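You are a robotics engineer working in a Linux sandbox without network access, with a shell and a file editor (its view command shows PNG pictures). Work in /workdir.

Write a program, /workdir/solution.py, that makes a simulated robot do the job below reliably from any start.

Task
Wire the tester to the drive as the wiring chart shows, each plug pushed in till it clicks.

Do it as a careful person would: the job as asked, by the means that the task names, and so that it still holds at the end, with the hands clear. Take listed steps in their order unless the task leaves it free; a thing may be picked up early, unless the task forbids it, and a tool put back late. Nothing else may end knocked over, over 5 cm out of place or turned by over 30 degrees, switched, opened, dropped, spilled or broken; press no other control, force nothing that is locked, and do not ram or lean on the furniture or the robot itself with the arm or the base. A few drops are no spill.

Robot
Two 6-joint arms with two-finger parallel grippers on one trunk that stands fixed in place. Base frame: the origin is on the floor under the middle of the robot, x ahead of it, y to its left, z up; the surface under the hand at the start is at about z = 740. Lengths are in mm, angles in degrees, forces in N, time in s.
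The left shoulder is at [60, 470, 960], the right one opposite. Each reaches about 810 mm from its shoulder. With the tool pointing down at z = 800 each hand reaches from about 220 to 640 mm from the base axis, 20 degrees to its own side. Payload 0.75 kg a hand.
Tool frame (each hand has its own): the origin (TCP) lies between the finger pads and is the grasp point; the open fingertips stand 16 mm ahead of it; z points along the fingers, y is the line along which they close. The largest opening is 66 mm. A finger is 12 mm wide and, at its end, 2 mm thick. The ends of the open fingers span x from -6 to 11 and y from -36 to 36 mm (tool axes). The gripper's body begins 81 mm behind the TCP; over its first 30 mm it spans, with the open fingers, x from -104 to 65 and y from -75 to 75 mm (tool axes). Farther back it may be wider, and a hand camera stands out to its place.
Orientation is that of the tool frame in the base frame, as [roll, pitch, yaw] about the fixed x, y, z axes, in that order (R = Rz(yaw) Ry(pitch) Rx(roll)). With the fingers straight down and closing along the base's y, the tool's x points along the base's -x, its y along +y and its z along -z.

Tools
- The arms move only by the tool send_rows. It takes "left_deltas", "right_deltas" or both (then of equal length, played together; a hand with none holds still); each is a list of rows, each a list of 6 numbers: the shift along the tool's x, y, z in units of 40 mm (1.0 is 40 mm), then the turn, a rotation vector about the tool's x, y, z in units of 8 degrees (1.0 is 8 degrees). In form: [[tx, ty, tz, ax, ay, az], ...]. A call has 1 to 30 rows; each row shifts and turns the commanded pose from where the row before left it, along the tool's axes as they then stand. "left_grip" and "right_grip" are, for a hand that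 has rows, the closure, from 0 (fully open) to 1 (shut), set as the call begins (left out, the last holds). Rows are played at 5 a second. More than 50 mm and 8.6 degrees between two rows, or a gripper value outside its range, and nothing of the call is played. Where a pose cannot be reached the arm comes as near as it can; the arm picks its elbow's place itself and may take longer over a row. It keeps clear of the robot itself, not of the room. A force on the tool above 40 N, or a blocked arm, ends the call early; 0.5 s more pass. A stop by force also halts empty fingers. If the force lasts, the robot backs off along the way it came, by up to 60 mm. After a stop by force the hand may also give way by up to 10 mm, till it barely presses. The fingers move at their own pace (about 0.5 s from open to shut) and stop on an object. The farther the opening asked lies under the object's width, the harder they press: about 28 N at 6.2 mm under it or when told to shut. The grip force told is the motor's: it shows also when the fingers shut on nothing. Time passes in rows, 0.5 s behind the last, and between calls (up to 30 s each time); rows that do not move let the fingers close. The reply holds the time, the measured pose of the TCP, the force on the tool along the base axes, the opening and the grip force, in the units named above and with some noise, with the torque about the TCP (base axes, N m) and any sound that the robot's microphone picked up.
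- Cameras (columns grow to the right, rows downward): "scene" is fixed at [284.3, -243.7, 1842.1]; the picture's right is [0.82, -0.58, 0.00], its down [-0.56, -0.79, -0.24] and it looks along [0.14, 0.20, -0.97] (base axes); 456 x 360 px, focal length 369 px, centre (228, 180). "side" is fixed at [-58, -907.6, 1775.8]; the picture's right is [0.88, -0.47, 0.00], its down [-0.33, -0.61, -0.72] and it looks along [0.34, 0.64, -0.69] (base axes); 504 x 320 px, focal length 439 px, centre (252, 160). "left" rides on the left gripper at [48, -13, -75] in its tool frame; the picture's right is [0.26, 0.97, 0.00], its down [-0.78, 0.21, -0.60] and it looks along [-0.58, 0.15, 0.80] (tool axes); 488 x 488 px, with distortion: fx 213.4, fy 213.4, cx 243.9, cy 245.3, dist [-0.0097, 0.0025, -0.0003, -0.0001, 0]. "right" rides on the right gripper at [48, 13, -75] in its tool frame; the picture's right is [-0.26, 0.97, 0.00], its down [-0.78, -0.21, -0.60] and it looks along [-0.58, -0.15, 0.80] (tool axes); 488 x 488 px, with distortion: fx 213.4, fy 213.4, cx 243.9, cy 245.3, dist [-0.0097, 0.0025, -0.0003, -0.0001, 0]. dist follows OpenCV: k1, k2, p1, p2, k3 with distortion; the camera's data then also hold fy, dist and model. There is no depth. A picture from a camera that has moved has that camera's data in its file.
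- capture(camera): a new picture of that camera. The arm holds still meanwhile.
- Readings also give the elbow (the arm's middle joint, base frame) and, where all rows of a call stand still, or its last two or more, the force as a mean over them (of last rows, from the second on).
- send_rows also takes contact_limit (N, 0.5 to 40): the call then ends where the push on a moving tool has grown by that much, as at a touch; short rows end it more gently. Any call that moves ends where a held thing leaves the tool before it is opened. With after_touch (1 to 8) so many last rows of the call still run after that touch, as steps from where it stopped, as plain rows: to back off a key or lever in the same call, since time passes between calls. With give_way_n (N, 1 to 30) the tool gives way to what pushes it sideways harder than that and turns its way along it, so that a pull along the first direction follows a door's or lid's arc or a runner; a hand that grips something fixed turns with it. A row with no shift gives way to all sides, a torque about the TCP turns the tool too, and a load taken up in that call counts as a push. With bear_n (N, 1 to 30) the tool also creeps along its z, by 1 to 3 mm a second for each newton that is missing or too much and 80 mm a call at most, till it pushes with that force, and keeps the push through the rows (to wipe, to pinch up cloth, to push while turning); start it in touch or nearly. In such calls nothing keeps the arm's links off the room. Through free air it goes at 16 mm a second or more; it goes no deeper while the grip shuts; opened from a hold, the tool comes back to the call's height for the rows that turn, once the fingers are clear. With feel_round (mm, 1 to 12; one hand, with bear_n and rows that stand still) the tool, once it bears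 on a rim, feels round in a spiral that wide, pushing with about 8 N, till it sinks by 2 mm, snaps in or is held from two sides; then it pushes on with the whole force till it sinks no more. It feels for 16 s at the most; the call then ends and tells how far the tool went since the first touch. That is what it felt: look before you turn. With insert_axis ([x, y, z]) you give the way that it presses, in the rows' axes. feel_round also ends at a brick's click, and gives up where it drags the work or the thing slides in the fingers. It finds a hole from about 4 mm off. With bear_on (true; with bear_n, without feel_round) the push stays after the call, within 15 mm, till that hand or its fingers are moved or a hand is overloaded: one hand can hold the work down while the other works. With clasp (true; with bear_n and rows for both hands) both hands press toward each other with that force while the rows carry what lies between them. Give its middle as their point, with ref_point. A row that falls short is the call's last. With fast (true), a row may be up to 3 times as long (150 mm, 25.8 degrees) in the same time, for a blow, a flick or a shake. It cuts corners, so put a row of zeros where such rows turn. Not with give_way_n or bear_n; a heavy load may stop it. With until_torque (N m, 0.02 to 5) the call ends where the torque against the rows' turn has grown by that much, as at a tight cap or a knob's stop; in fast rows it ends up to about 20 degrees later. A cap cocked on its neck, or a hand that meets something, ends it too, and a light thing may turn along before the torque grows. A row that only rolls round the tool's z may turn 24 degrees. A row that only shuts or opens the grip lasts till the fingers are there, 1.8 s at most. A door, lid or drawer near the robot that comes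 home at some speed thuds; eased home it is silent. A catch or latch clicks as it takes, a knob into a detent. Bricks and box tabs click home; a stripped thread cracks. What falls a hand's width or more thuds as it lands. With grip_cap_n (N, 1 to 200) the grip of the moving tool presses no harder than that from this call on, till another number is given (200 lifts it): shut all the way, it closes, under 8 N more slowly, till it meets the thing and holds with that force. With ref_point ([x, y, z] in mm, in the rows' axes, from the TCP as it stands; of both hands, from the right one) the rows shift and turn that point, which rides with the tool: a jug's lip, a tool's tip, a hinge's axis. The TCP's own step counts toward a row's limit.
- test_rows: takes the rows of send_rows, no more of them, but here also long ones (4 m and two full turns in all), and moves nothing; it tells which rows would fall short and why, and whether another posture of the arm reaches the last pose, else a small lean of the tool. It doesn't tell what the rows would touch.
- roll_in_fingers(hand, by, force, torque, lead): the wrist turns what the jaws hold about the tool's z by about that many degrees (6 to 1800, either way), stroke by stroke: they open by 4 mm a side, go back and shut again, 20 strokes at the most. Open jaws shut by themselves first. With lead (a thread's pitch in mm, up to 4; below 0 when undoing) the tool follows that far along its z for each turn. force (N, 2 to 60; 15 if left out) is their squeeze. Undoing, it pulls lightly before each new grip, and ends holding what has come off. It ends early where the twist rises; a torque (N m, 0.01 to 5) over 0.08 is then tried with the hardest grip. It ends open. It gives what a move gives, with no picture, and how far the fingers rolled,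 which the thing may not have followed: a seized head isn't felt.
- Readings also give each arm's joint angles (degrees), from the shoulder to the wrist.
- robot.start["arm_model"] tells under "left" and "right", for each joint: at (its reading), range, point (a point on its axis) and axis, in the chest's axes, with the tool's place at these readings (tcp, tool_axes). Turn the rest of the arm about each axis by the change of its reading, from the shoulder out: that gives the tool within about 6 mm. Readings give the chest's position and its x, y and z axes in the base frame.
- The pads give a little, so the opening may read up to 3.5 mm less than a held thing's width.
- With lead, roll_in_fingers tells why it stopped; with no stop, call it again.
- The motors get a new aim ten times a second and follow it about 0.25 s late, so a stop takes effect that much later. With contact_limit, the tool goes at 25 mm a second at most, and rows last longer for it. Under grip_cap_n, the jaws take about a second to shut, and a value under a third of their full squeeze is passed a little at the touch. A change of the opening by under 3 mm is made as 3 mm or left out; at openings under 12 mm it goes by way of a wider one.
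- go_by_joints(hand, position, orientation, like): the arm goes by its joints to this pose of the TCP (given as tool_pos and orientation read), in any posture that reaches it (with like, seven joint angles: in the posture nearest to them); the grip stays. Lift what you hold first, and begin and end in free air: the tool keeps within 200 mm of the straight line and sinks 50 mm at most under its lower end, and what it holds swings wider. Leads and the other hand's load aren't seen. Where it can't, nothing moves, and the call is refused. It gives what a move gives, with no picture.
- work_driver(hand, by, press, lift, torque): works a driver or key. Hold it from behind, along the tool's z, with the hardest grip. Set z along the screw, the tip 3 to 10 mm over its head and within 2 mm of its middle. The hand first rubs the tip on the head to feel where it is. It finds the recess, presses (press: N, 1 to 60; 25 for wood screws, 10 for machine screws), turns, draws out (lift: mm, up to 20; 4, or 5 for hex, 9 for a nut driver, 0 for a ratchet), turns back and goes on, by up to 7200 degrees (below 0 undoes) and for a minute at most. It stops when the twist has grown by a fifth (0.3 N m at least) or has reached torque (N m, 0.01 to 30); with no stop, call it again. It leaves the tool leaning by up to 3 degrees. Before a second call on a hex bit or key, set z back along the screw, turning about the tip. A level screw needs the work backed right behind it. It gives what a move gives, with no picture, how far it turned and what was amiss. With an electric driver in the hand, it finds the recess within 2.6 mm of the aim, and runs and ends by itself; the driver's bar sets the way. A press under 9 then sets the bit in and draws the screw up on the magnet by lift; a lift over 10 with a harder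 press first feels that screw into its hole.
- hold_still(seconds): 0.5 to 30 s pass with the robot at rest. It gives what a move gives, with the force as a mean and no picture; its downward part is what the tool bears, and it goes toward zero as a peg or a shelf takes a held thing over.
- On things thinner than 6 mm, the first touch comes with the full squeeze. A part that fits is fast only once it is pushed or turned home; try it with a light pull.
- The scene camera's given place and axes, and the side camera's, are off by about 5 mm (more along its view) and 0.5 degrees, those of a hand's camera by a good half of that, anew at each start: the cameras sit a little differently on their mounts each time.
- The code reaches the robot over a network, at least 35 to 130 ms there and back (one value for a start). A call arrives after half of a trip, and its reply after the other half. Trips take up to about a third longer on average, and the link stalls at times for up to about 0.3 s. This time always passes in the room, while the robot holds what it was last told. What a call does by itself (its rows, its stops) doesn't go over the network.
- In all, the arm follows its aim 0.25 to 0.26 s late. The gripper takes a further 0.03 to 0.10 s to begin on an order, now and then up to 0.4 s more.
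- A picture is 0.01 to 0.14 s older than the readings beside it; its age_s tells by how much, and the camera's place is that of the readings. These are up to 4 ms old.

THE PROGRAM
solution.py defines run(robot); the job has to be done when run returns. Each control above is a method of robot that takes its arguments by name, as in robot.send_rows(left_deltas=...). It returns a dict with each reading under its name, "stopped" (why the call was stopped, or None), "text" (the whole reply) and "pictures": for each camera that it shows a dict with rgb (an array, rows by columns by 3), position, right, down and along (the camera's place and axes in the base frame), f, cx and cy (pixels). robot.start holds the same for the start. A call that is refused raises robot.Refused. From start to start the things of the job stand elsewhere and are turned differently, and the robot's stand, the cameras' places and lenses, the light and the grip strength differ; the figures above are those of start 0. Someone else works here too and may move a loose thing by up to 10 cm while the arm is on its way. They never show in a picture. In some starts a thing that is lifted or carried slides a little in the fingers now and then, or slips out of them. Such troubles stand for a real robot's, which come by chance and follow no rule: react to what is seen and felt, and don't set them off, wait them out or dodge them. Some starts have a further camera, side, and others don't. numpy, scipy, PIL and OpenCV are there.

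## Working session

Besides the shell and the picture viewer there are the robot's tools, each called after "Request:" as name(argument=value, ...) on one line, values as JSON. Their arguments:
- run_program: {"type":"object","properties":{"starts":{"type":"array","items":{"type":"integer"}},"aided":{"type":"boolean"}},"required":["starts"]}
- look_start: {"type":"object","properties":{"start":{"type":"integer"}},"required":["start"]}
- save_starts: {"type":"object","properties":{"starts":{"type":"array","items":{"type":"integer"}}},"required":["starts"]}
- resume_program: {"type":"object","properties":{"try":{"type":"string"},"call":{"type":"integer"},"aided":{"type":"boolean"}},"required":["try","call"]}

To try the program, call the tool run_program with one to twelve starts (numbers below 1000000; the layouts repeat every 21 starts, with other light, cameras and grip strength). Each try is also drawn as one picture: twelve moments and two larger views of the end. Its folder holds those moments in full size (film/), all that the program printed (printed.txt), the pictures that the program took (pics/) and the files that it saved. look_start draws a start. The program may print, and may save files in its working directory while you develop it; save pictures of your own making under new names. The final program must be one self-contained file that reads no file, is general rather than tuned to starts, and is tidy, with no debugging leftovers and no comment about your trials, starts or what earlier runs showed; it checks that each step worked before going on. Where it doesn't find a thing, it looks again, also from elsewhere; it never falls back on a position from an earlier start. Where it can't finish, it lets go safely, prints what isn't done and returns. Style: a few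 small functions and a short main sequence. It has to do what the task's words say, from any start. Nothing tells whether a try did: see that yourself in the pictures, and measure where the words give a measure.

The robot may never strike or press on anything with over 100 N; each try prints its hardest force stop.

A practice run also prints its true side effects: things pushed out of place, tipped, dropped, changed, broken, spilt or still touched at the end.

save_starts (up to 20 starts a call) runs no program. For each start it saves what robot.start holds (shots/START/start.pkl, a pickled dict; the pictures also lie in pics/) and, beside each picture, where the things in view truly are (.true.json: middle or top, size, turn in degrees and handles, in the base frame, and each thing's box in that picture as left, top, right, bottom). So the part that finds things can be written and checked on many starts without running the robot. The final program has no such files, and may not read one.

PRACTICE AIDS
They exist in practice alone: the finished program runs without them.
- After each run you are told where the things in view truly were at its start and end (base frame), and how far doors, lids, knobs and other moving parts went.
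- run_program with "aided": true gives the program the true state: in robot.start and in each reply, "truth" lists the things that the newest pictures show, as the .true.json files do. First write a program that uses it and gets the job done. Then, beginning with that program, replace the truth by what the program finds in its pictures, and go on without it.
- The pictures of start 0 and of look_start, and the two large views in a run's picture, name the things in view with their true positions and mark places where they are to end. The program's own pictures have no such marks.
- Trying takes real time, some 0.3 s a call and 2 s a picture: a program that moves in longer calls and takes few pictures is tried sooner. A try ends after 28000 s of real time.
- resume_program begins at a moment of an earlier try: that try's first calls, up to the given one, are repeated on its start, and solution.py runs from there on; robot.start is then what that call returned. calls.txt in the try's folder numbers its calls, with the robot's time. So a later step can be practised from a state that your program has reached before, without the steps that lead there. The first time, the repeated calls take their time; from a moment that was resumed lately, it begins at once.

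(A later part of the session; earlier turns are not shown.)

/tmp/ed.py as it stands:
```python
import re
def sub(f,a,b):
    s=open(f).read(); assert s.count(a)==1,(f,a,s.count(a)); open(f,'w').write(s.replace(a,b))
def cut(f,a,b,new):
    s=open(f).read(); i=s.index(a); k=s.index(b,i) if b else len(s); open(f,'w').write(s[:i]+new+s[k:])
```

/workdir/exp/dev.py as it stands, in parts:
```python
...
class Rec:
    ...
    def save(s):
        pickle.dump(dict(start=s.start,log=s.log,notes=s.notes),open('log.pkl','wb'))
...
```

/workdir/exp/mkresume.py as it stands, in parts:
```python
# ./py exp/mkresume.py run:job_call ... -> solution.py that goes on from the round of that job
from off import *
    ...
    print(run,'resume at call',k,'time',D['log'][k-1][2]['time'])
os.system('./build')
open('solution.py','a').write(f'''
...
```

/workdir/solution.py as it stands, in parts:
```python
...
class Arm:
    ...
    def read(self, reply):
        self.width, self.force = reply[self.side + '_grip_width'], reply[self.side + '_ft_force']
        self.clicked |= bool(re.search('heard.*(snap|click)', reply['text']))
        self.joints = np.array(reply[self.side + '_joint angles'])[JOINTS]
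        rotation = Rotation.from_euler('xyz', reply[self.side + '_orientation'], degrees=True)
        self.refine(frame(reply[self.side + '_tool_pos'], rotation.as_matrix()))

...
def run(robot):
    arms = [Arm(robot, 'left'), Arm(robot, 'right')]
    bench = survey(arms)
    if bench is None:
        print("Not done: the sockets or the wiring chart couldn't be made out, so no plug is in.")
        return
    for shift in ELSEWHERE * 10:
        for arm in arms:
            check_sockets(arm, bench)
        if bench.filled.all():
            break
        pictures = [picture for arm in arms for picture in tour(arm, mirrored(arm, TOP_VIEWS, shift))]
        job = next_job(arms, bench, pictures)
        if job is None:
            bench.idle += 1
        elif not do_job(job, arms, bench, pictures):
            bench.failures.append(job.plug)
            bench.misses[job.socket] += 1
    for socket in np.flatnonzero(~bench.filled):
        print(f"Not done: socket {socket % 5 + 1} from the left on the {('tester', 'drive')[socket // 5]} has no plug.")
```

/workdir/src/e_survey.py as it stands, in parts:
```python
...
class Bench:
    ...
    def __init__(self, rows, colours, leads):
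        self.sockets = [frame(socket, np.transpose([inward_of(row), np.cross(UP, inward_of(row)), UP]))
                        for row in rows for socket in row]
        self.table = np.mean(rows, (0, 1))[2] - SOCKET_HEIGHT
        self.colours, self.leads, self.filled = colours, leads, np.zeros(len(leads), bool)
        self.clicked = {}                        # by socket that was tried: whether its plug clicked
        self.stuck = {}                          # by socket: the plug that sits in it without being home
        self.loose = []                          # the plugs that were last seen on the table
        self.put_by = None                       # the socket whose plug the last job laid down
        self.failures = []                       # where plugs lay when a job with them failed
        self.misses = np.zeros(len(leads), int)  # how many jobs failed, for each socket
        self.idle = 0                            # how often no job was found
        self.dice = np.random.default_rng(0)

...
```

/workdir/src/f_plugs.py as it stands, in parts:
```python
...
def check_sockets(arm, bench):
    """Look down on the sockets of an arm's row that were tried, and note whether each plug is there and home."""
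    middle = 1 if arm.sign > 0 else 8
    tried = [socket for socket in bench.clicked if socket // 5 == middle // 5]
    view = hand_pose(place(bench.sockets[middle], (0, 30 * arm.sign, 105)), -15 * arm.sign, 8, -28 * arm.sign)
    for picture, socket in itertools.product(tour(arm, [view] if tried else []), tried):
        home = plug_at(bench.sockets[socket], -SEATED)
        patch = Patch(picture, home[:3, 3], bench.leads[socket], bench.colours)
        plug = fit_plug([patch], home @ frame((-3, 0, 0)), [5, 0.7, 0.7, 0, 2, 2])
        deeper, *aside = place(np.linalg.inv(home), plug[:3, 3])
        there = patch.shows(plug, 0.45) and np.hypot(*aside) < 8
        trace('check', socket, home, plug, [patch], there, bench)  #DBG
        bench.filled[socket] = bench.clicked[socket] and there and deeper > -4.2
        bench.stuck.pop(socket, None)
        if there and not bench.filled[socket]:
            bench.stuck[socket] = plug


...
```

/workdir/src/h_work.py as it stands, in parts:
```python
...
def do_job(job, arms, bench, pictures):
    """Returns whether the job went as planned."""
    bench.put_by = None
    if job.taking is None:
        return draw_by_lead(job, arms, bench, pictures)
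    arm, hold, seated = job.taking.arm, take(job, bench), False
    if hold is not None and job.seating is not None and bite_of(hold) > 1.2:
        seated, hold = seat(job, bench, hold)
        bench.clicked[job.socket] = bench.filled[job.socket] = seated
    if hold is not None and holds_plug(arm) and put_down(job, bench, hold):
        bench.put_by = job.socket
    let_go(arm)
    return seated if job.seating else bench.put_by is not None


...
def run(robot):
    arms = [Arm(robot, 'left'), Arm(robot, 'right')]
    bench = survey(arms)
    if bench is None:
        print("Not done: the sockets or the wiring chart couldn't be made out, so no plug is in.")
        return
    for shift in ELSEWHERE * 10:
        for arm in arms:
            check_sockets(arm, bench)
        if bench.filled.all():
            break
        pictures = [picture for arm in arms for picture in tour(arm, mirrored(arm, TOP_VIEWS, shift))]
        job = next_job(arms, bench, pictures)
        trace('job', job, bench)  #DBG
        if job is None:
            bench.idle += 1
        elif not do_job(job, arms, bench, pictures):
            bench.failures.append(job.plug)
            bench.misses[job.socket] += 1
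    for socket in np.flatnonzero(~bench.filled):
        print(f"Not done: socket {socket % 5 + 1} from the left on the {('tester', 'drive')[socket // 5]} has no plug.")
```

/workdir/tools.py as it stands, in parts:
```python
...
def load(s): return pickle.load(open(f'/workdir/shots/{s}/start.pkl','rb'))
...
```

Request:
run_program(starts=[212,213,214,215,216,217,218,219,220,221,222,223])

```text
start 212: the program ran to its end; ended at 1139 s after 607 calls; force stops 0; side effects: none; picture: runs/037_start212/film.png
truly, at the start (base frame, mm): black lead middle [300.0, 140.0, 743.0]; black plug middle [311.0, 447.0, 747.0], turned 179.0 degrees; black plug middle [288.0, -168.0, 747.0], turned 178.0 degrees; purple lead middle [430.0, -90.0, 744.0]; purple plug middle [463.0, 214.0, 747.0], turned -176.0 degrees; purple plug middle [394.0, -395.0, 747.0], turned 1.0 degrees; orange lead middle [421.0, 3.0, 745.0]; orange plug middle [373.0, 303.0, 747.0], turned -176.0 degrees; orange plug middle [525.0, -284.0, 748.0], turned -76.0 degrees; yellow lead middle [433.0, 24.0, 743.0]; yellow plug middle [408.0, 329.0, 747.0], turned -174.0 degrees; yellow plug middle [458.0, -282.0, 747.0], turned 3.0 degrees; green lead middle [512.0, -63.0, 743.0]; green plug middle [517.0, 244.0, 747.0], turned 180.0 degrees; green plug middle [507.0, -371.0, 747.0], turned -2.0 degrees
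truly, at the end (base frame, mm): black lead middle [380.0, 65.0, 759.0]; black plug middle [527.0, 170.0, 785.0], turned -99.0 degrees; black plug middle [527.0, -86.0, 785.0], turned 78.0 degrees; purple lead middle [415.0, -57.0, 758.0]; purple plug middle [527.0, 86.0, 785.0], turned -89.0 degrees; purple plug middle [527.0, -170.0, 785.0], turned -89.0 degrees; orange lead middle [410.0, 51.0, 756.0]; orange plug middle [527.0, 254.0, 785.0], turned -15.0 degrees; orange plug middle [527.0, -128.0, 784.0], turned 95.0 degrees; yellow lead middle [439.0, -28.0, 758.0]; yellow plug middle [528.0, 128.0, 785.0], turned -73.0 degrees; yellow plug middle [527.0, -253.0, 785.0], turned -85.0 degrees; green lead middle [436.0, -4.0, 757.0]; green plug middle [528.0, 212.0, 785.0], turned 90.0 degrees; green plug middle [527.0, -212.0, 784.0], turned 95.0 degrees

start 213: the program ran to its end; ended at 1298 s after 688 calls; force stops 0; side effects: none; picture: runs/037_start213/film.png
truly, at the start (base frame, mm): black lead middle [275.0, -14.0, 743.0]; black plug middle [311.0, 292.0, 747.0], turned 174.0 degrees; black plug middle [238.0, -319.0, 747.0], turned 174.0 degrees; purple lead middle [376.0, -186.0, 744.0]; purple plug middle [328.0, 113.0, 747.0], turned 175.0 degrees; purple plug middle [435.0, -486.0, 747.0], turned 10.0 degrees; orange lead middle [345.0, -120.0, 743.0]; orange plug middle [389.0, 185.0, 747.0], turned 178.0 degrees; orange plug middle [296.0, -424.0, 747.0], turned -9.0 degrees; yellow lead middle [517.0, -160.0, 744.0]; yellow plug middle [430.0, 126.0, 748.0], turned -140.0 degrees; yellow plug middle [563.0, -462.0, 747.0], turned 15.0 degrees; green lead middle [475.0, -68.0, 743.0]; green plug middle [449.0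, 237.0, 747.0], turned -174.0 degrees; green plug middle [503.0, -374.0, 747.0], turned 5.0 degrees
truly, at the end (base frame, mm): black lead middle [378.0, -40.0, 758.0]; black plug middle [527.0, 70.0, 784.0], turned 45.0 degrees; black plug middle [527.0, -186.0, 785.0], turned -91.0 degrees; purple lead middle [399.0, -154.0, 759.0]; purple plug middle [527.0, -14.0, 785.0], turned -87.0 degrees; purple plug middle [527.0, -270.0, 785.0], turned 58.0 degrees; orange lead middle [405.0, -55.0, 758.0]; orange plug middle [527.0, 153.0, 785.0], turned 114.0 degrees; orange plug middle [527.0, -228.0, 785.0], turned -90.0 degrees; yellow lead middle [414.0, -164.0, 759.0]; yellow plug middle [527.0, 28.0, 785.0], turned 87.0 degrees; yellow plug middle [527.0, -354.0, 785.0], turned -87.0 degrees; green lead middle [413.0, -105.0, 756.0]; green plug middle [527.0, 112.0, 785.0], turned -107.0 degrees; green plug middle [527.0, -312.0, 785.0], turned 89.0 degrees

start 214: the program ran to its end; ended at 1158 s after 637 calls; force stops 0; side effects: none; picture: runs/037_start214/film.png
truly, at the start (base frame, mm): black lead middle [247.0, -114.0, 743.0]; black plug middle [290.0, 190.0, 747.0], turned 173.0 degrees; black plug middle [204.0, -418.0, 747.0], turned 172.0 degrees; purple lead middle [314.0, -84.0, 743.0]; purple plug middle [333.0, 222.0, 747.0], turned 177.0 degrees; purple plug middle [294.0, -391.0, 747.0], turned -4.0 degrees; orange lead middle [328.0, -228.0, 743.0]; orange plug middle [343.0, 79.0, 747.0], turned 178.0 degrees; orange plug middle [312.0, -535.0, 747.0], turned -3.0 degrees; yellow lead middle [398.0, -190.0, 743.0]; yellow plug middle [390.0, 118.0, 747.0], turned -178.0 degrees; yellow plug middle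 [406.0, -497.0, 747.0], turned 1.0 degrees; green lead middle [470.0, -126.0, 743.0]; green plug middle [470.0, 182.0, 747.0], turned -180.0 degrees; green plug middle [469.0, -433.0, 747.0], turned -1.0 degrees
truly, at the end (base frame, mm): black lead middle [329.0, -138.0, 760.0]; black plug middle [477.0, -30.0, 785.0], turned -96.0 degrees; black plug middle [477.0, -286.0, 785.0], turned -69.0 degrees; purple lead middle [352.0, -200.0, 759.0]; purple plug middle [477.0, -114.0, 784.0], turned 79.0 degrees; purple plug middle [477.0, -370.0, 785.0], turned -106.0 degrees; orange lead middle [364.0, -156.0, 756.0]; orange plug middle [477.0, 54.0, 785.0], turned -83.0 degrees; orange plug middle [477.0, -328.0, 784.0], turned -95.0 degrees; yellow lead middle [384.0, -246.0, 756.0]; yellow plug middle [477.0, -72.0, 785.0], turned 91.0 degrees; yellow plug middle [477.0, -454.0, 785.0], turned 107.0 degrees; green lead middle [372.0, -204.0, 757.0]; green plug middle [477.0, 12.0, 785.0], turned 63.0 degrees; green plug middle [477.0, -412.0, 785.0], turned 92.0 degrees

start 215: the program ran to its end; ended at 1149 s after 605 calls; force stops 0; side effects: none; picture: runs/037_start215/film.png
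truly, at the start (base frame, mm): black lead middle [298.0, -12.0, 743.0]; black plug middle [281.0, 295.0, 747.0], turned -176.0 degrees; black plug middle [316.0, -319.0, 747.0], turned -176.0 degrees; purple lead middle [371.0, -59.0, 744.0]; purple plug middle [413.0, 238.0, 747.0], turned -168.0 degrees; purple plug middle [347.0, -362.0, 747.0], turned -1.0 degrees; orange lead middle [369.0, -187.0, 743.0]; orange plug middle [385.0, 113.0, 748.0], turned 171.0 degrees; orange plug middle [360.0, -491.0, 747.0], turned -3.0 degrees; yellow lead middle [396.0, -36.0, 744.0]; yellow plug middle [363.0, 267.0, 747.0], turned -176.0 degrees; yellow plug middle [423.0, -341.0, 747.0], turned 6.0 degrees; green lead middle [522.0, -114.0, 743.0]; green plug middle [533.0, 194.0, 747.0], turned 178.0 degrees; green plug middle [511.0, -421.0, 747.0], turned -3.0 degrees
truly, at the end (base frame, mm): black lead middle [383.0, -80.0, 759.0]; black plug middle [527.0, 20.0, 785.0], turned -90.0 degrees; black plug middle [527.0, -236.0, 785.0], turned -95.0 degrees; purple lead middle [410.0, -131.0, 759.0]; purple plug middle [527.0, -63.0, 785.0], turned -93.0 degrees; purple plug middle [527.0, -320.0, 785.0], turned -74.0 degrees; orange lead middle [408.0, -104.0, 757.0]; orange plug middle [527.0, 104.0, 785.0], turned -92.0 degrees; orange plug middle [527.0, -278.0, 785.0], turned 106.0 degrees; yellow lead middle [415.0, -190.0, 758.0]; yellow plug middle [527.0, -22.0, 785.0], turned -91.0 degrees; yellow plug middle [527.0, -404.0, 785.0], turned -87.0 degrees; green lead middle [427.0, -153.0, 754.0]; green plug middle [527.0, 62.0, 785.0], turned 88.0 degrees; green plug middle [527.0, -361.0, 784.0], turned 96.0 degrees

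start 216: the program ran to its end; ended at 1204 s after 681 calls; force stops 0; side effects: none; picture: runs/037_start216/film.png
truly, at the start (base frame, mm): black lead middle [205.0, -33.0, 743.0]; black plug middle [208.0, 274.0, 747.0], turned -180.0 degrees; black plug middle [202.0, -341.0, 747.0], turned -180.0 degrees; purple lead middle [358.0, -243.0, 743.0]; purple plug middle [364.0, 64.0, 747.0], turned -178.0 degrees; purple plug middle [353.0, -551.0, 747.0], turned -2.0 degrees; orange lead middle [311.0, -111.0, 743.0]; orange plug middle [283.0, 195.0, 747.0], turned -174.0 degrees; orange plug middle [297.0, -415.0, 747.0], turned -18.0 degrees; yellow lead middle [420.0, -55.0, 743.0]; yellow plug middle [383.0, 249.0, 747.0], turned -175.0 degrees; yellow plug middle [461.0, -359.0, 747.0], turned 7.0 degrees; green lead middle [422.0, -198.0, 744.0]; green plug middle [412.0, 109.0, 748.0], turned -96.0 degrees; green plug middle [440.0, -505.0, 747.0], turned 2.0 degrees
truly, at the end (base frame, mm): black lead middle [328.0, -89.0, 761.0]; black plug middle [477.0, 20.0, 785.0], turned -92.0 degrees; black plug middle [477.0, -236.0, 786.0], turned -86.0 degrees; purple lead middle [375.0, -226.0, 758.0]; purple plug middle [477.0, -64.0, 785.0], turned 106.0 degrees; purple plug middle [477.0, -320.0, 786.0], turned -52.0 degrees; orange lead middle [347.0, -88.0, 758.0]; orange plug middle [477.0, 104.0, 785.0], turned -25.0 degrees; orange plug middle [477.0, -278.0, 785.0], turned 87.0 degrees; yellow lead middle [376.0, -188.0, 756.0]; yellow plug middle [477.0, -22.0, 785.0], turned -79.0 degrees; yellow plug middle [477.0, -404.0, 785.0], turned 89.0 degrees; green lead middle [365.0, -156.0, 757.0]; green plug middle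 [477.0, 62.0, 785.0], turned -82.0 degrees; green plug middle [477.0, -362.0, 785.0], turned 78.0 degrees

start 217: the program ran to its end; ended at 1104 s after 596 calls; force stops 0; side effects: none; picture: runs/037_start217/film.png
truly, at the start (base frame, mm): black lead middle [276.0, -70.0, 743.0]; black plug middle [268.0, 237.0, 747.0], turned -178.0 degrees; black plug middle [283.0, -377.0, 747.0], turned -178.0 degrees; purple lead middle [406.0, 22.0, 743.0]; purple plug middle [398.0, 329.0, 747.0], turned -178.0 degrees; purple plug middle [415.0, -285.0, 747.0], turned 1.0 degrees; orange lead middle [331.0, -54.0, 743.0]; orange plug middle [335.0, 253.0, 747.0], turned 180.0 degrees; orange plug middle [326.0, -362.0, 747.0], turned -1.0 degrees; yellow lead middle [474.0, -6.0, 744.0]; yellow plug middle [505.0, 296.0, 747.0], turned -178.0 degrees; yellow plug middle [460.0, -307.0, 747.0], turned -5.0 degrees; green lead middle [489.0, -120.0, 743.0]; green plug middle [473.0, 185.0, 747.0], turned 179.0 degrees; green plug middle [507.0, -425.0, 747.0], turned 2.0 degrees
truly, at the end (base frame, mm): black lead middle [378.0, -47.0, 761.0]; black plug middle [527.0, 70.0, 785.0], turned -82.0 degrees; black plug middle [527.0, -186.0, 785.0], turned -84.0 degrees; purple lead middle [422.0, -84.0, 761.0]; purple plug middle [527.0, -13.0, 786.0], turned -111.0 degrees; purple plug middle [527.0, -270.0, 785.0], turned 74.0 degrees; orange lead middle [398.0, -40.0, 756.0]; orange plug middle [527.0, 154.0, 785.0], turned -74.0 degrees; orange plug middle [527.0, -228.0, 784.0], turned -147.0 degrees; yellow lead middle [446.0, -125.0, 758.0]; yellow plug middle [527.0, 28.0, 785.0], turned -90.0 degrees; yellow plug middle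 [527.0, -353.0, 785.0], turned 103.0 degrees; green lead middle [456.0, -112.0, 754.0]; green plug middle [527.0, 112.0, 785.0], turned 87.0 degrees; green plug middle [527.0, -312.0, 785.0], turned 93.0 degrees

start 218: the program ran to its end; ended at 1138 s after 598 calls; force stops 0; side effects: none; picture: runs/037_start218/film.png
truly, at the start (base frame, mm): black lead middle [216.0, -161.0, 743.0]; black plug middle [206.0, 146.0, 747.0], turned -177.0 degrees; black plug middle [226.0, -469.0, 747.0], turned -178.0 degrees; purple lead middle [335.0, -128.0, 745.0]; purple plug middle [319.0, 173.0, 747.0], turned -7.0 degrees; purple plug middle [318.0, -426.0, 747.0], turned 166.0 degrees; orange lead middle [319.0, -190.0, 743.0]; orange plug middle [358.0, 115.0, 747.0], turned 179.0 degrees; orange plug middle [274.0, -495.0, 747.0], turned -8.0 degrees; yellow lead middle [395.0, -100.0, 743.0]; yellow plug middle [400.0, 207.0, 747.0], turned 180.0 degrees; yellow plug middle [391.0, -407.0, 748.0], turned -92.0 degrees; green lead middle [416.0, -223.0, 743.0]; green plug middle [464.0, 81.0, 747.0], turned 172.0 degrees; green plug middle [369.0, -527.0, 747.0], turned -10.0 degrees
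truly, at the end (base frame, mm): black lead middle [325.0, -155.0, 759.0]; black plug middle [477.0, -30.0, 785.0], turned -90.0 degrees; black plug middle [477.0, -286.0, 785.0], turned -91.0 degrees; purple lead middle [355.0, -194.0, 761.0]; purple plug middle [477.0, -114.0, 785.0], turned -90.0 degrees; purple plug middle [477.0, -370.0, 784.0], turned -92.0 degrees; orange lead middle [363.0, -150.0, 758.0]; orange plug middle [477.0, 54.0, 785.0], turned -85.0 degrees; orange plug middle [477.0, -328.0, 786.0], turned 81.0 degrees; yellow lead middle [376.0, -238.0, 756.0]; yellow plug middle [477.0, -72.0, 785.0], turned 91.0 degrees; yellow plug middle [477.0, -454.0, 785.0], turned 85.0 degrees; green lead middle [406.0, -233.0, 755.0]; green plug middle [477.0, 10.0, 785.0], turned 92.0 degrees; green plug middle [477.0, -412.0, 785.0], turned 87.0 degrees

start 219: the program ran to its end; ended at 1208 s after 646 calls; force stops 0; side effects: none; picture: runs/037_start219/film.png
truly, at the start (base frame, mm): black lead middle [233.0, 88.0, 743.0]; black plug middle [204.0, 394.0, 747.0], turned -174.0 degrees; black plug middle [262.0, -218.0, 747.0], turned -174.0 degrees; purple lead middle [411.0, -84.0, 744.0]; purple plug middle [418.0, 221.0, 748.0], turned -103.0 degrees; purple plug middle [393.0, -388.0, 747.0], turned -175.0 degrees; orange lead middle [333.0, 36.0, 743.0]; orange plug middle [314.0, 343.0, 747.0], turned -176.0 degrees; orange plug middle [351.0, -271.0, 747.0], turned 3.0 degrees; yellow lead middle [407.0, 90.0, 744.0]; yellow plug middle [387.0, 395.0, 747.0], turned -177.0 degrees; yellow plug middle [474.0, -204.0, 748.0], turned -65.0 degrees; green lead middle [445.0, 29.0, 743.0]; green plug middle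 [425.0, 336.0, 747.0], turned -176.0 degrees; green plug middle [466.0, -278.0, 747.0], turned 0.0 degrees
truly, at the end (base frame, mm): black lead middle [329.0, 61.0, 758.0]; black plug middle [477.0, 170.0, 785.0], turned -91.0 degrees; black plug middle [477.0, -86.0, 785.0], turned -92.0 degrees; purple lead middle [378.0, -74.0, 757.0]; purple plug middle [477.0, 86.0, 785.0], turned 85.0 degrees; purple plug middle [477.0, -170.0, 785.0], turned 5.0 degrees; orange lead middle [350.0, 59.0, 758.0]; orange plug middle [477.0, 254.0, 786.0], turned 99.0 degrees; orange plug middle [477.0, -128.0, 785.0], turned 98.0 degrees; yellow lead middle [369.0, -30.0, 757.0]; yellow plug middle [477.0, 128.0, 785.0], turned 81.0 degrees; yellow plug middle [477.0, -254.0, 785.0], turned -90.0 degrees; green lead middle [363.0, 1.0, 759.0]; green plug middle [477.0, 212.0, 785.0], turned 141.0 degrees; green plug middle [477.0, -212.0, 785.0], turned 90.0 degrees

start 220: the program ran to its end; ended at 1105 s after 603 calls; force stops 0; side effects: none; picture: runs/037_start220/film.png
truly, at the start (base frame, mm): black lead middle [251.0, 24.0, 743.0]; black plug middle [255.0, 331.0, 747.0], turned -3.0 degrees; black plug middle [245.0, -283.0, 747.0], turned 179.0 degrees; purple lead middle [245.0, 26.0, 744.0]; purple plug middle [196.0, 324.0, 747.0], turned 5.0 degrees; purple plug middle [295.0, -274.0, 747.0], turned -173.0 degrees; orange lead middle [325.0, -52.0, 743.0]; orange plug middle [332.0, 255.0, 747.0], turned 179.0 degrees; orange plug middle [318.0, -360.0, 747.0], turned -2.0 degrees; yellow lead middle [379.0, -126.0, 743.0]; yellow plug middle [379.0, 181.0, 747.0], turned -171.0 degrees; yellow plug middle [355.0,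 -432.0, 747.0], turned -5.0 degrees; green lead middle [434.0, 6.0, 743.0]; green plug middle [407.0, 313.0, 747.0], turned -176.0 degrees; green plug middle [462.0, -300.0, 747.0], turned 4.0 degrees; wiring chart middle [760.0, -71.0, 913.0], turned -86.0 degrees
truly, at the end (base frame, mm): black lead middle [332.0, -34.0, 758.0]; black plug middle [477.0, 70.0, 784.0], turned -80.0 degrees; black plug middle [477.0, -186.0, 785.0], turned -96.0 degrees; purple lead middle [328.0, -162.0, 759.0]; purple plug middle [477.0, -14.0, 784.0], turned -87.0 degrees; purple plug middle [477.0, -270.0, 785.0], turned 79.0 degrees; orange lead middle [351.0, -36.0, 756.0]; orange plug middle [477.0, 154.0, 784.0], turned -14.0 degrees; orange plug middle [477.0, -228.0, 784.0], turned -166.0 degrees; yellow lead middle [385.0, -136.0, 757.0]; yellow plug middle [477.0, 28.0, 785.0], turned -82.0 degrees; yellow plug middle [477.0, -354.0, 784.0], turned -89.0 degrees; green lead middle [373.0, -113.0, 756.0]; green plug middle [477.0, 112.0, 785.0], turned -87.0 degrees; green plug middle [477.0, -312.0, 785.0], turned 91.0 degrees

start 221: the program ran to its end; ended at 1183 s after 656 calls; force stops 0; side effects: none; picture: runs/037_start221/film.png
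truly, at the start (base frame, mm): black lead middle [241.0, -93.0, 744.0]; black plug middle [207.0, 212.0, 747.0], turned -173.0 degrees; black plug middle [281.0, -399.0, 748.0], turned -86.0 degrees; purple lead middle [404.0, -320.0, 743.0]; purple plug middle [365.0, -15.0, 747.0], turned -172.0 degrees; purple plug middle [444.0, -625.0, 747.0], turned 7.0 degrees; orange lead middle [292.0, -171.0, 743.0]; orange plug middle [343.0, 130.0, 747.0], turned 170.0 degrees; orange plug middle [232.0, -467.0, 747.0], turned 179.0 degrees; yellow lead middle [469.0, -89.0, 743.0]; yellow plug middle [465.0, 218.0, 747.0], turned -179.0 degrees; yellow plug middle [467.0, -397.0, 747.0], turned -2.0 degrees; green lead middle [455.0, -230.0, 743.0]; green plug middle [453.0, 78.0, 747.0], turned -179.0 degrees; green plug middle [458.0, -538.0, 747.0], turned 0.0 degrees
truly, at the end (base frame, mm): black lead middle [326.0, -150.0, 760.0]; black plug middle [477.0, -30.0, 786.0], turned -93.0 degrees; black plug middle [477.0, -286.0, 785.0], turned 80.0 degrees; purple lead middle [402.0, -302.0, 759.0]; purple plug middle [477.0, -114.0, 785.0], turned 64.0 degrees; purple plug middle [477.0, -370.0, 785.0], turned -121.0 degrees; orange lead middle [350.0, -143.0, 757.0]; orange plug middle [477.0, 54.0, 784.0], turned -81.0 degrees; orange plug middle [477.0, -328.0, 785.0], turned -89.0 degrees; yellow lead middle [411.0, -235.0, 757.0]; yellow plug middle [477.0, -72.0, 785.0], turned 172.0 degrees; yellow plug middle [477.0, -454.0, 785.0], turned 90.0 degrees; green lead middle [403.0, -220.0, 757.0]; green plug middle [477.0, 12.0, 785.0], turned -90.0 degrees; green plug middle [477.0, -412.0, 785.0], turned 95.0 degrees

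start 222: the program ran to its end; ended at 1194 s after 647 calls; force stops 0; side effects: none; picture: runs/037_start222/film.png
truly, at the start (base frame, mm): black lead middle [305.0, -177.0, 743.0]; black plug middle [282.0, 123.0, 747.0], turned -12.0 degrees; black plug middle [329.0, -482.0, 747.0], turned -174.0 degrees; purple lead middle [300.0, 16.0, 744.0]; purple plug middle [338.0, 320.0, 747.0], turned 172.0 degrees; purple plug middle [253.0, -286.0, 747.0], turned -6.0 degrees; orange lead middle [475.0, -214.0, 743.0]; orange plug middle [509.0, 92.0, 747.0], turned 174.0 degrees; orange plug middle [441.0, -519.0, 747.0], turned -6.0 degrees; yellow lead middle [454.0, -102.0, 743.0]; yellow plug middle [449.0, 206.0, 747.0], turned -178.0 degrees; yellow plug middle [460.0, -409.0, 748.0], turned -93.0 degrees; green lead middle [399.0, 10.0, 743.0]; green plug middle [425.0, 317.0, 747.0], turned 176.0 degrees; green plug middle [373.0, -296.0, 747.0], turned -5.0 degrees
truly, at the end (base frame, mm): black lead middle [391.0, -85.0, 759.0]; black plug middle [527.0, 70.0, 784.0], turned 90.0 degrees; black plug middle [527.0, -186.0, 785.0], turned -85.0 degrees; purple lead middle [386.0, -106.0, 761.0]; purple plug middle [527.0, -14.0, 785.0], turned -89.0 degrees; purple plug middle [527.0, -270.0, 785.0], turned -90.0 degrees; orange lead middle [444.0, -74.0, 756.0]; orange plug middle [527.0, 154.0, 785.0], turned 89.0 degrees; orange plug middle [527.0, -229.0, 785.0], turned -105.0 degrees; yellow lead middle [416.0, -138.0, 758.0]; yellow plug middle [527.0, 28.0, 785.0], turned -90.0 degrees; yellow plug middle [527.0, -354.0, 785.0], turned -92.0 degrees; green lead middle [417.0, -95.0, 757.0]; green plug middle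 [527.0, 112.0, 785.0], turned -107.0 degrees; green plug middle [527.0, -312.0, 785.0], turned -176.0 degrees

start 223: the program ran to its end; ended at 1870 s after 1042 calls; force stops 0; side effects: none; picture: runs/037_start223/film.png
truly, at the start (base frame, mm): black lead middle [223.0, -153.0, 743.0]; black plug middle [231.0, 155.0, 747.0], turned 180.0 degrees; black plug middle [215.0, -460.0, 747.0], turned 179.0 degrees; purple lead middle [353.0, -217.0, 743.0]; purple plug middle [296.0, 85.0, 747.0], turned -163.0 degrees; purple plug middle [404.0, -521.0, 747.0], turned 10.0 degrees; orange lead middle [303.0, -43.0, 743.0]; orange plug middle [273.0, 263.0, 747.0], turned -174.0 degrees; orange plug middle [333.0, -349.0, 747.0], turned 5.0 degrees; yellow lead middle [376.0, -38.0, 744.0]; yellow plug middle [419.0, 263.0, 747.0], turned 176.0 degrees; yellow plug middle [246.0, -304.0, 747.0], turned -49.0 degrees; green lead middle [460.0, -116.0, 743.0]; green plug middle [496.0, 188.0, 747.0], turned 166.0 degrees; green plug middle [426.0, -421.0, 747.0], turned -8.0 degrees
truly, at the end (base frame, mm): black lead middle [327.0, -97.0, 759.0]; black plug middle [477.0, 20.0, 784.0], turned -87.0 degrees; black plug middle [477.0, -236.0, 785.0], turned -90.0 degrees; purple lead middle [360.0, -191.0, 759.0]; purple plug middle [477.0, -64.0, 785.0], turned -86.0 degrees; purple plug middle [477.0, -321.0, 785.0], turned -91.0 degrees; orange lead middle [414.0, -50.0, 799.0]; orange plug middle [477.0, 104.0, 786.0], turned -156.0 degrees; orange plug middle [477.0, -278.0, 784.0], turned 153.0 degrees; yellow lead middle [400.0, -155.0, 770.0]; yellow plug middle [477.0, -21.0, 785.0], turned -97.0 degrees; yellow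 plug middle [474.0, -402.0, 785.0], turned -91.0 degrees; green lead middle [363.0, -150.0, 757.0]; green plug middle [477.0, 62.0, 785.0], turned 89.0 degrees; green plug middle [477.0, -362.0, 785.0], turned 94.0 degrees
```

View /workdir/runs/037_start223/film.png

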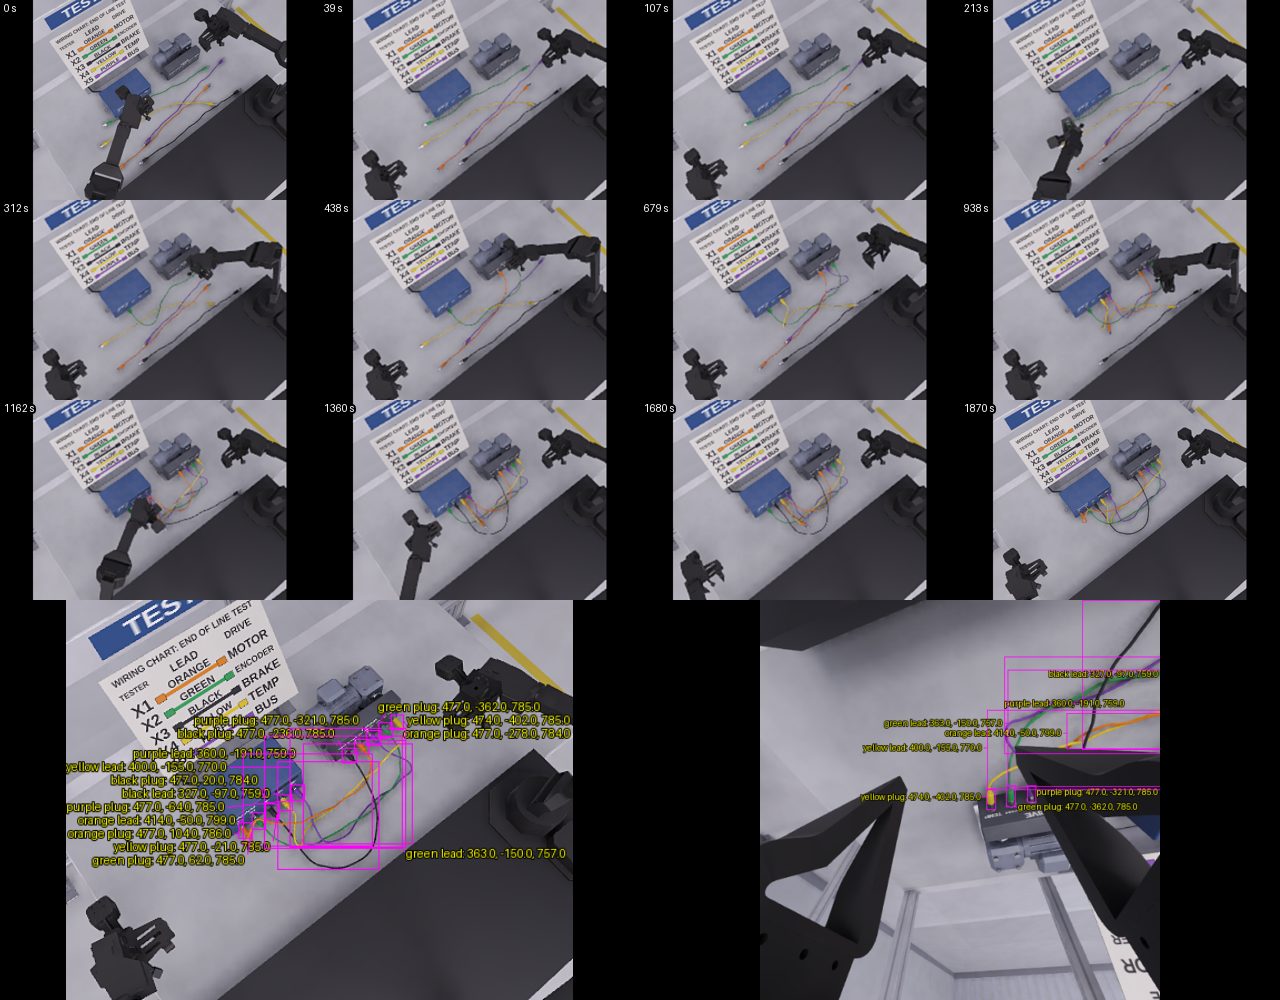

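```bash
cd /workdir; cat runs/037_start223/printed.txt | head; ls runs/037_start223/film; ls runs/037_start223/pics | grep png | sort -n | tail -6; head -c 600 runs/037_start223/pics/$(ls runs/037_start223/pics | grep json | sort -n | tail -1)
```

```text
00_0s.png
01_39s.png
02_107s.png
03_213s.png
04_312s.png
05_438s.png
06_679s.png
07_938s.png
08_1162s.png
09_1360s.png
10_1680s.png
11_1870s.png
1054_left.png
1056_left.png
1064_left.png
1076_left.png
1096_left.png
1100_right.png
{"position": [446.9, -425.0, 954.0], "right": [0.073, 0.8692, 0.489], "down": [0.8047, -0.3411, 0.486], "along": [0.5892, 0.3581, -0.7243], "f": 213.4, "cx": 243.9, "cy": 245.3, "fy": 213.4, "dist": [-0.0097, 0.0025, -0.0003, -0.0001, 0], "model": "radial", "age_s": 0.03}
```

```bash
cd /workdir && rm -f v/a.png; cat > /tmp/a.py <<'E'
from PIL import Image
import cv2,numpy as np,glob,json
P=[]
for f in glob.glob('runs/037_start223/pics/*_right.json'):
    j=json.load(open(f))
    if np.linalg.norm(np.array(j['position'])-[446.9,-425,954])<15: P.append(int(f.split('/')[-1].split('_')[0]))
P.sort(); print(P)
ims=[]
for n in (P[-7],P[-2],P[-1]):
    im=np.array(Image.open(f'runs/037_start223/pics/{n:03d}_right.png').convert('RGB'))[0:260,60:320].copy(); im=cv2.resize(im,None,fx=2,fy=2,interpolation=cv2.INTER_CUBIC); cv2.putText(im,str(n),(4,16),0,0.55,(255,0,0),1); ims.append(im)
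i2=[]
for n in (1054,1064,1096):
    im=np.array(Image.open(f'runs/037_start223/pics/{n:03d}_left.png').convert('RGB')); im=cv2.resize(im,(520,520)); cv2.putText(im,str(n),(4,16),0,0.55,(255,0,0),1); i2.append(im)
Image.fromarray(np.vstack([np.hstack(ims),np.hstack(i2)])).save('v/a.png')
E
./py /tmp/a.py
```

```text
[220, 276, 332, 387, 492, 535, 591, 679, 723, 786, 814, 843, 879, 901, 943, 987, 1034, 1100]
```

View /workdir/v/a.png

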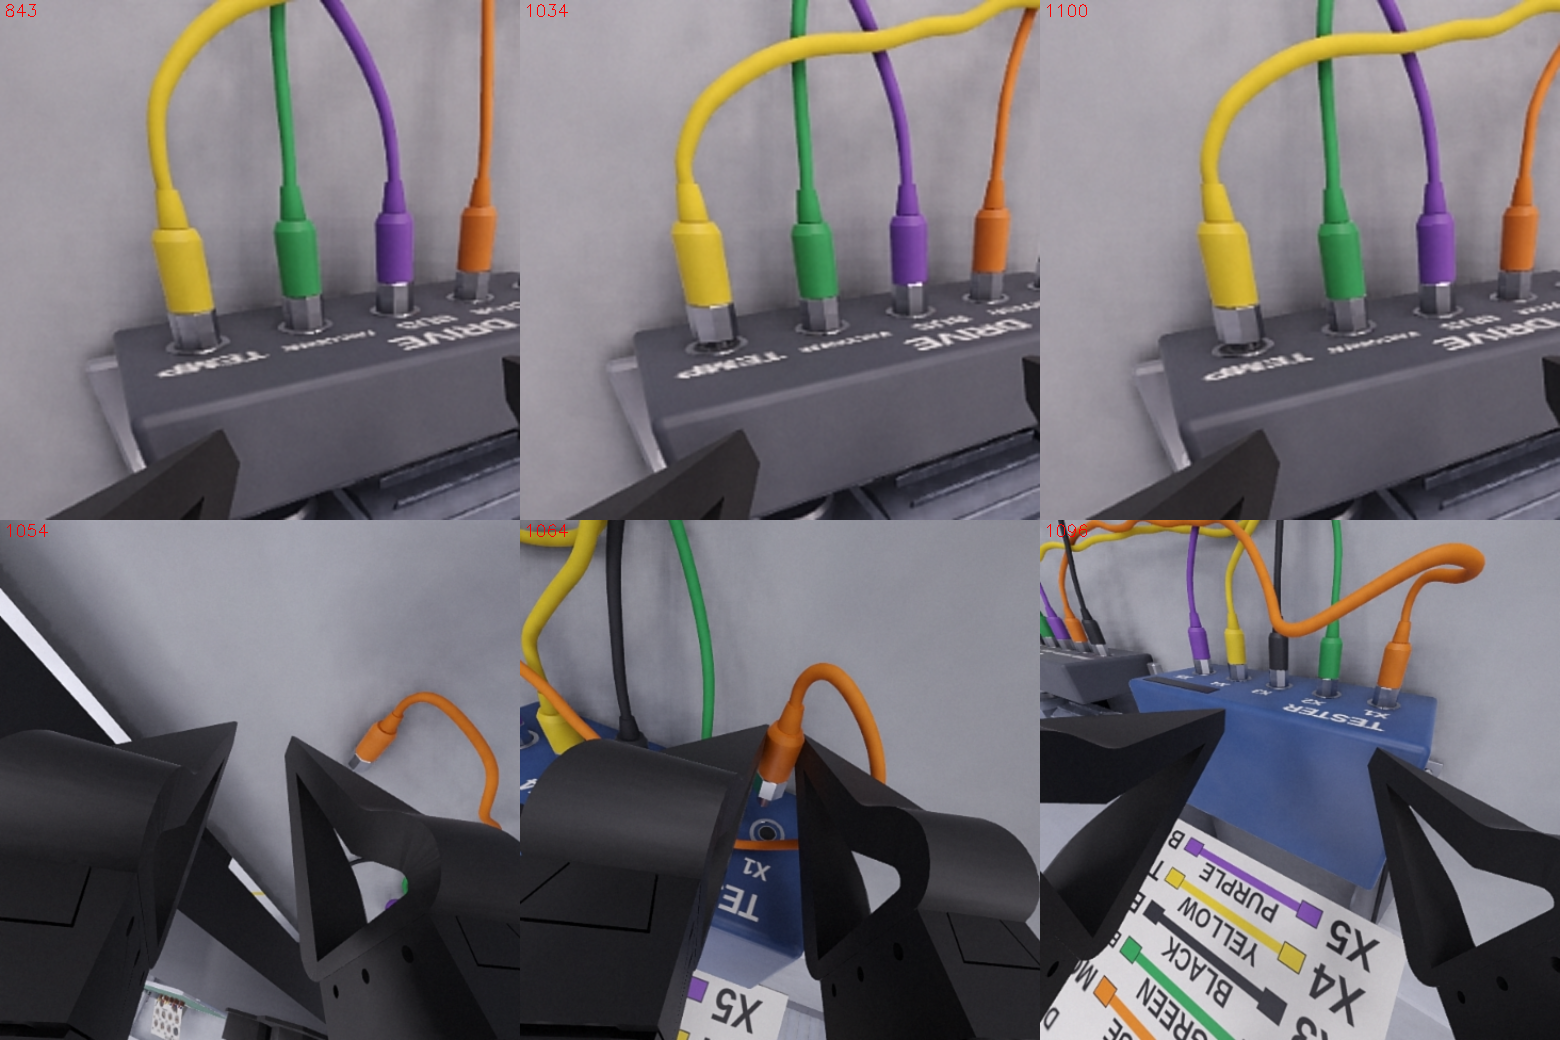

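```bash
cd /workdir && cat > /tmp/a.py <<'E'
import pickle,glob,numpy as np,collections
np.set_printoptions(precision=1,suppress=True,linewidth=200)
A=[]
for f in sorted(glob.glob('runs/029_*/log.pkl')+glob.glob('runs/031_*/log.pkl')+glob.glob('runs/036_*/log.pkl')+glob.glob('runs/024_*/log.pkl')):
    D=pickle.load(open(f,'rb')); S=collections.defaultdict(list)
    for n in D['notes']:
        if n[1]=='check' and n[3]: S[n[2]].append((n[5][0],n[5][1],n[6][0],n[0]))
    for s,v in S.items(): A.append((f[5:-8],s,np.array(v)))
pickle.dump(A,open('/tmp/checks.pkl','wb'))
first=np.array([a[2][0,0] for a in A]); drop=np.array([(a[2][:,0]-a[2][0,0]).min() for a in A]); rise=np.array([(a[2][:,0]-a[2][0,0]).max() for a in A])
q=[0,1,5,50,95,99,100]
print(len(A),'first',np.percentile(first,q),'drop',np.percentile(drop,q),'rise',np.percentile(rise,q))
for i in np.argsort(drop)[:12]: print(A[i][:2],A[i][2][:12,0],A[i][2][:12,2].round(2).min())
print()
for i in np.argsort(first)[:6]: print(A[i][:2],A[i][2][:12,0],A[i][2][:12,2].round(2).min())
E
./py /tmp/a.py
```

```text
476 first [-2.9 -2.1 -1.7 -1.  -0.2  0.1  0.3] drop [-1.8 -0.8 -0.5 -0.2  0.   0.   0. ] rise [0.  0.  0.  0.1 0.5 0.6 0.8]
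('031_start85', np.int64(0)) [-1.  -1.3 -2.8 -2.5 -2.4 -2.5 -2.1 -2.4 -2.3 -2.3 -2.2 -2.1] 0.98
('031_start102', np.int64(0)) [-1.  -1.1 -1.1 -1.2 -1.  -1.3 -1.1 -1.1 -1.2 -1.  -1.  -1. ] 0.99
('031_start89', np.int64(8)) [ 0.  -1.3 -1.  -1.1 -1.1 -1.1 -1.4] 0.99
('036_start110', np.int64(8)) [-0.8 -1.4 -1.7 -1.7 -1.6 -1.4 -1.4] 0.99
('036_start139', np.int64(6)) [-1.  -1.4 -1.  -1.4 -1.4 -1.5 -1.7 -1.  -1.4 -1.8] 0.98
('024_start82', np.int64(1)) [-1.1 -1.4 -1.7 -1.5 -1.5 -1.4 -1.4 -1.6 -1.5 -1.5 -1.8 -1.8] 0.98
('036_start124', np.int64(0)) [-0.9 -1.4 -1.2 -1.2 -1.2 -1.3 -1.6 -1.3] 0.99
('029_start69', np.int64(1)) [-0.2 -0.5 -0.5 -0.9 -0.4 -0.5] 0.99
('031_start85', np.int64(4)) [-1.3 -1.8 -1.7 -1.7 -1.8 -1.7 -1.5 -1.7 -1.9 -1.8 -1.7 -1.9] 0.98
('036_start124', np.int64(1)) [-0.9 -1.1 -1.5 -1.5 -1.1 -1.5 -1.2 -1.2 -1.3 -1.4 -1.5 -1.2] 0.98
('029_start77', np.int64(1)) [-0.5 -0.8 -0.3 -0.5 -0.9 -0.8 -0.8 -1.  -0.8 -1.2] 0.98
('031_start102', np.int64(9)) [-0.7 -1.  -0.9 -0.8 -1.  -0.8 -1.1 -1.  -1.3 -1.  -1.1 -1.1] 0.98

('031_start102', np.int64(8)) [-2.9 -2.9 -3.2 -2.8 -3.1 -3.2 -3.  -3.  -2.8 -2.6 -3.1 -2.8] 0.81
('024_start79', np.int64(4)) [-2.3 -2.  -2.6 -2.1] 0.99
('029_start68', np.int64(7)) [-2.2 -2.3 -2.4 -2.  -2.4] 0.98
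('024_start66', np.int64(9)) [-2.1 -2.3 -2.  -1.8 -2.  -2.1 -2.2] 0.98
('024_start75', np.int64(7)) [-2.1 -2.1] 0.99
('031_start202', np.int64(9)) [-2.1 -2.3 -2.4 -2.1] 0.98
```

```bash
cd /workdir && cat > /tmp/e.py <<'E'
exec(open('/tmp/ed.py').read())
sub('src/e_survey.py','''        self.stuck = {} ''','''        self.least = {}                          # by socket: the least depth at which its plug counts as home
        self.stuck = {} ''')
sub('src/f_plugs.py','''        bench.filled[socket] = bench.clicked[socket] and there and deeper > -4.2
''','''        least = bench.least.setdefault(socket, np.clip(deeper - 2, -4.2, -1.8))  # a tug on its lead may draw it out
        bench.filled[socket] = bench.clicked[socket] and there and deeper > least
''')
sub('src/h_work.py','''        bench.clicked[job.socket] = bench.filled[job.socket] = seated
''','''        bench.clicked[job.socket] = bench.filled[job.socket] = seated
        bench.least.pop(job.socket, None)
''')
E
python3 /tmp/e.py && ./build && sed -i 's/^    for shift in ELSEWHERE \* 10:/    for shift in []:/' solution.py; tail -2 runs/037_start223/calls.txt
```

```text
1297 solution.py
1041 1868.0 s capture
1042 1870.4 s send_rows
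```

Request:
run_program(starts=[223], aided=true)

```text
start 223: the program ran to its end; ended at 123 s after 86 calls; force stops 0; side effects: none; picture: runs/038_start223/film.png
truly, at the start (base frame, mm): black lead middle [223.0, -153.0, 743.0]; black plug middle [231.0, 155.0, 747.0], turned 180.0 degrees; black plug middle [215.0, -460.0, 747.0], turned 179.0 degrees; purple lead middle [353.0, -217.0, 743.0]; purple plug middle [296.0, 85.0, 747.0], turned -163.0 degrees; purple plug middle [404.0, -521.0, 747.0], turned 10.0 degrees; orange lead middle [303.0, -43.0, 743.0]; orange plug middle [273.0, 263.0, 747.0], turned -174.0 degrees; orange plug middle [333.0, -349.0, 747.0], turned 5.0 degrees; yellow lead middle [376.0, -38.0, 744.0]; yellow plug middle [419.0, 263.0, 747.0], turned 176.0 degrees; yellow plug middle [246.0, -304.0, 747.0], turned -49.0 degrees; green lead middle [460.0, -116.0, 743.0]; green plug middle [496.0, 188.0, 747.0], turned 166.0 degrees; green plug middle [426.0, -421.0, 747.0], turned -8.0 degrees
truly, at the end (base frame, mm): black lead middle [223.0, -153.0, 743.0]; black plug middle [231.0, 155.0, 747.0], turned 180.0 degrees; black plug middle [215.0, -460.0, 747.0], turned 179.0 degrees; purple lead middle [353.0, -217.0, 743.0]; purple plug middle [296.0, 85.0, 747.0], turned -163.0 degrees; purple plug middle [404.0, -521.0, 747.0], turned 10.0 degrees; orange lead middle [303.0, -43.0, 743.0]; orange plug middle [273.0, 263.0, 747.0], turned -174.0 degrees; orange plug middle [333.0, -349.0, 747.0], turned 5.0 degrees; yellow lead middle [376.0, -38.0, 744.0]; yellow plug middle [419.0, 263.0, 747.0], turned 176.0 degrees; yellow plug middle [246.0, -304.0, 747.0], turned -49.0 degrees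; green lead middle [460.0, -116.0, 743.0]; green plug middle [496.0, 188.0, 747.0], turned 166.0 degrees; green plug middle [426.0, -421.0, 747.0], turned -8.0 degrees
Not done: socket 1 from the left on the tester has no plug.
Not done: socket 2 from the left on the tester has no plug.
Not done: socket 3 from the left on the tester has no plug.
Not done: socket 4 from the left on the tester has no plug.
Not done: socket 5 from the left on the tester has no plug.
Not done: socket 1 from the left on the drive has no plug.
Not done: socket 2 from the left on the drive has no plug.
Not done: socket 3 from the left on the drive has no plug.
Not done: socket 4 from the left on the drive has no plug.
Not done: socket 5 from the left on the drive has no plug.
filled 0 jobs 0 pushes 0 ok 0 events 0 real 171
```

```bash
cd /workdir && cat > exp/res223.py <<'E'
import pickle,base64,os,numpy as np
D=pickle.load(open('runs/038_start223/log.pkl','rb'))
st={x:v for x,v in D['start'].items() if x not in('pictures','truth')}
st['pictures']={s:{x:v for x,v in p.items() if x!='rgb'} for s,p in D['start']['pictures'].items()}
D['cal']['bench']['least']={9:-3.0,4:2.0}
S={0:dict(start=st,cal=D['cal'],filled=np.ones(10,bool))}
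src=open('exp/mkresume.py').read(); exec(src[src.index("os.system"):])
E
./py exp/res223.py && sed -i 's/^    for shift in ELSEWHERE \* 10:/    for shift in ELSEWHERE * 2:/' solution.py
```

```text
1297 solution.py
```

Request:
resume_program(try="037_start223", call=1042, aided=true)

```text
start 223: the program ran to its end; ended at 2111 s after 148 calls; force stops 0; side effects: none; picture: runs/039_start223/film.png
truly, at the start (base frame, mm): black lead middle [223.0, -153.0, 743.0]; black plug middle [231.0, 155.0, 747.0], turned 180.0 degrees; black plug middle [215.0, -460.0, 747.0], turned 179.0 degrees; purple lead middle [353.0, -217.0, 743.0]; purple plug middle [296.0, 85.0, 747.0], turned -163.0 degrees; purple plug middle [404.0, -521.0, 747.0], turned 10.0 degrees; orange lead middle [303.0, -43.0, 743.0]; orange plug middle [273.0, 263.0, 747.0], turned -174.0 degrees; orange plug middle [333.0, -349.0, 747.0], turned 5.0 degrees; yellow lead middle [376.0, -38.0, 744.0]; yellow plug middle [419.0, 263.0, 747.0], turned 176.0 degrees; yellow plug middle [246.0, -304.0, 747.0], turned -49.0 degrees; green lead middle [460.0, -116.0, 743.0]; green plug middle [496.0, 188.0, 747.0], turned 166.0 degrees; green plug middle [426.0, -421.0, 747.0], turned -8.0 degrees
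truly, at the end (base frame, mm): black lead middle [326.0, -97.0, 760.0]; black plug middle [477.0, 20.0, 784.0], turned -87.0 degrees; black plug middle [477.0, -236.0, 785.0], turned -90.0 degrees; purple lead middle [360.0, -191.0, 758.0]; purple plug middle [477.0, -64.0, 784.0], turned -80.0 degrees; purple plug middle [477.0, -321.0, 785.0], turned -91.0 degrees; orange lead middle [399.0, -54.0, 814.0]; orange plug middle [477.0, 104.0, 785.0], turned -151.0 degrees; orange plug middle [477.0, -278.0, 784.0], turned 153.0 degrees; yellow lead middle [396.0, -161.0, 771.0]; yellow plug middle [477.0, -21.0, 785.0], turned -96.0 degrees; yellow plug middle [477.0, -404.0, 784.0], turned -83.0 degrees; green lead middle [363.0, -150.0, 758.0]; green plug middle [477.0, 62.0, 785.0], turned 89.0 degrees; green plug middle [477.0, -362.0, 785.0], turned 94.0 degrees
filled 10 jobs 3 pushes 2 ok 2 events 3 real 2246
```

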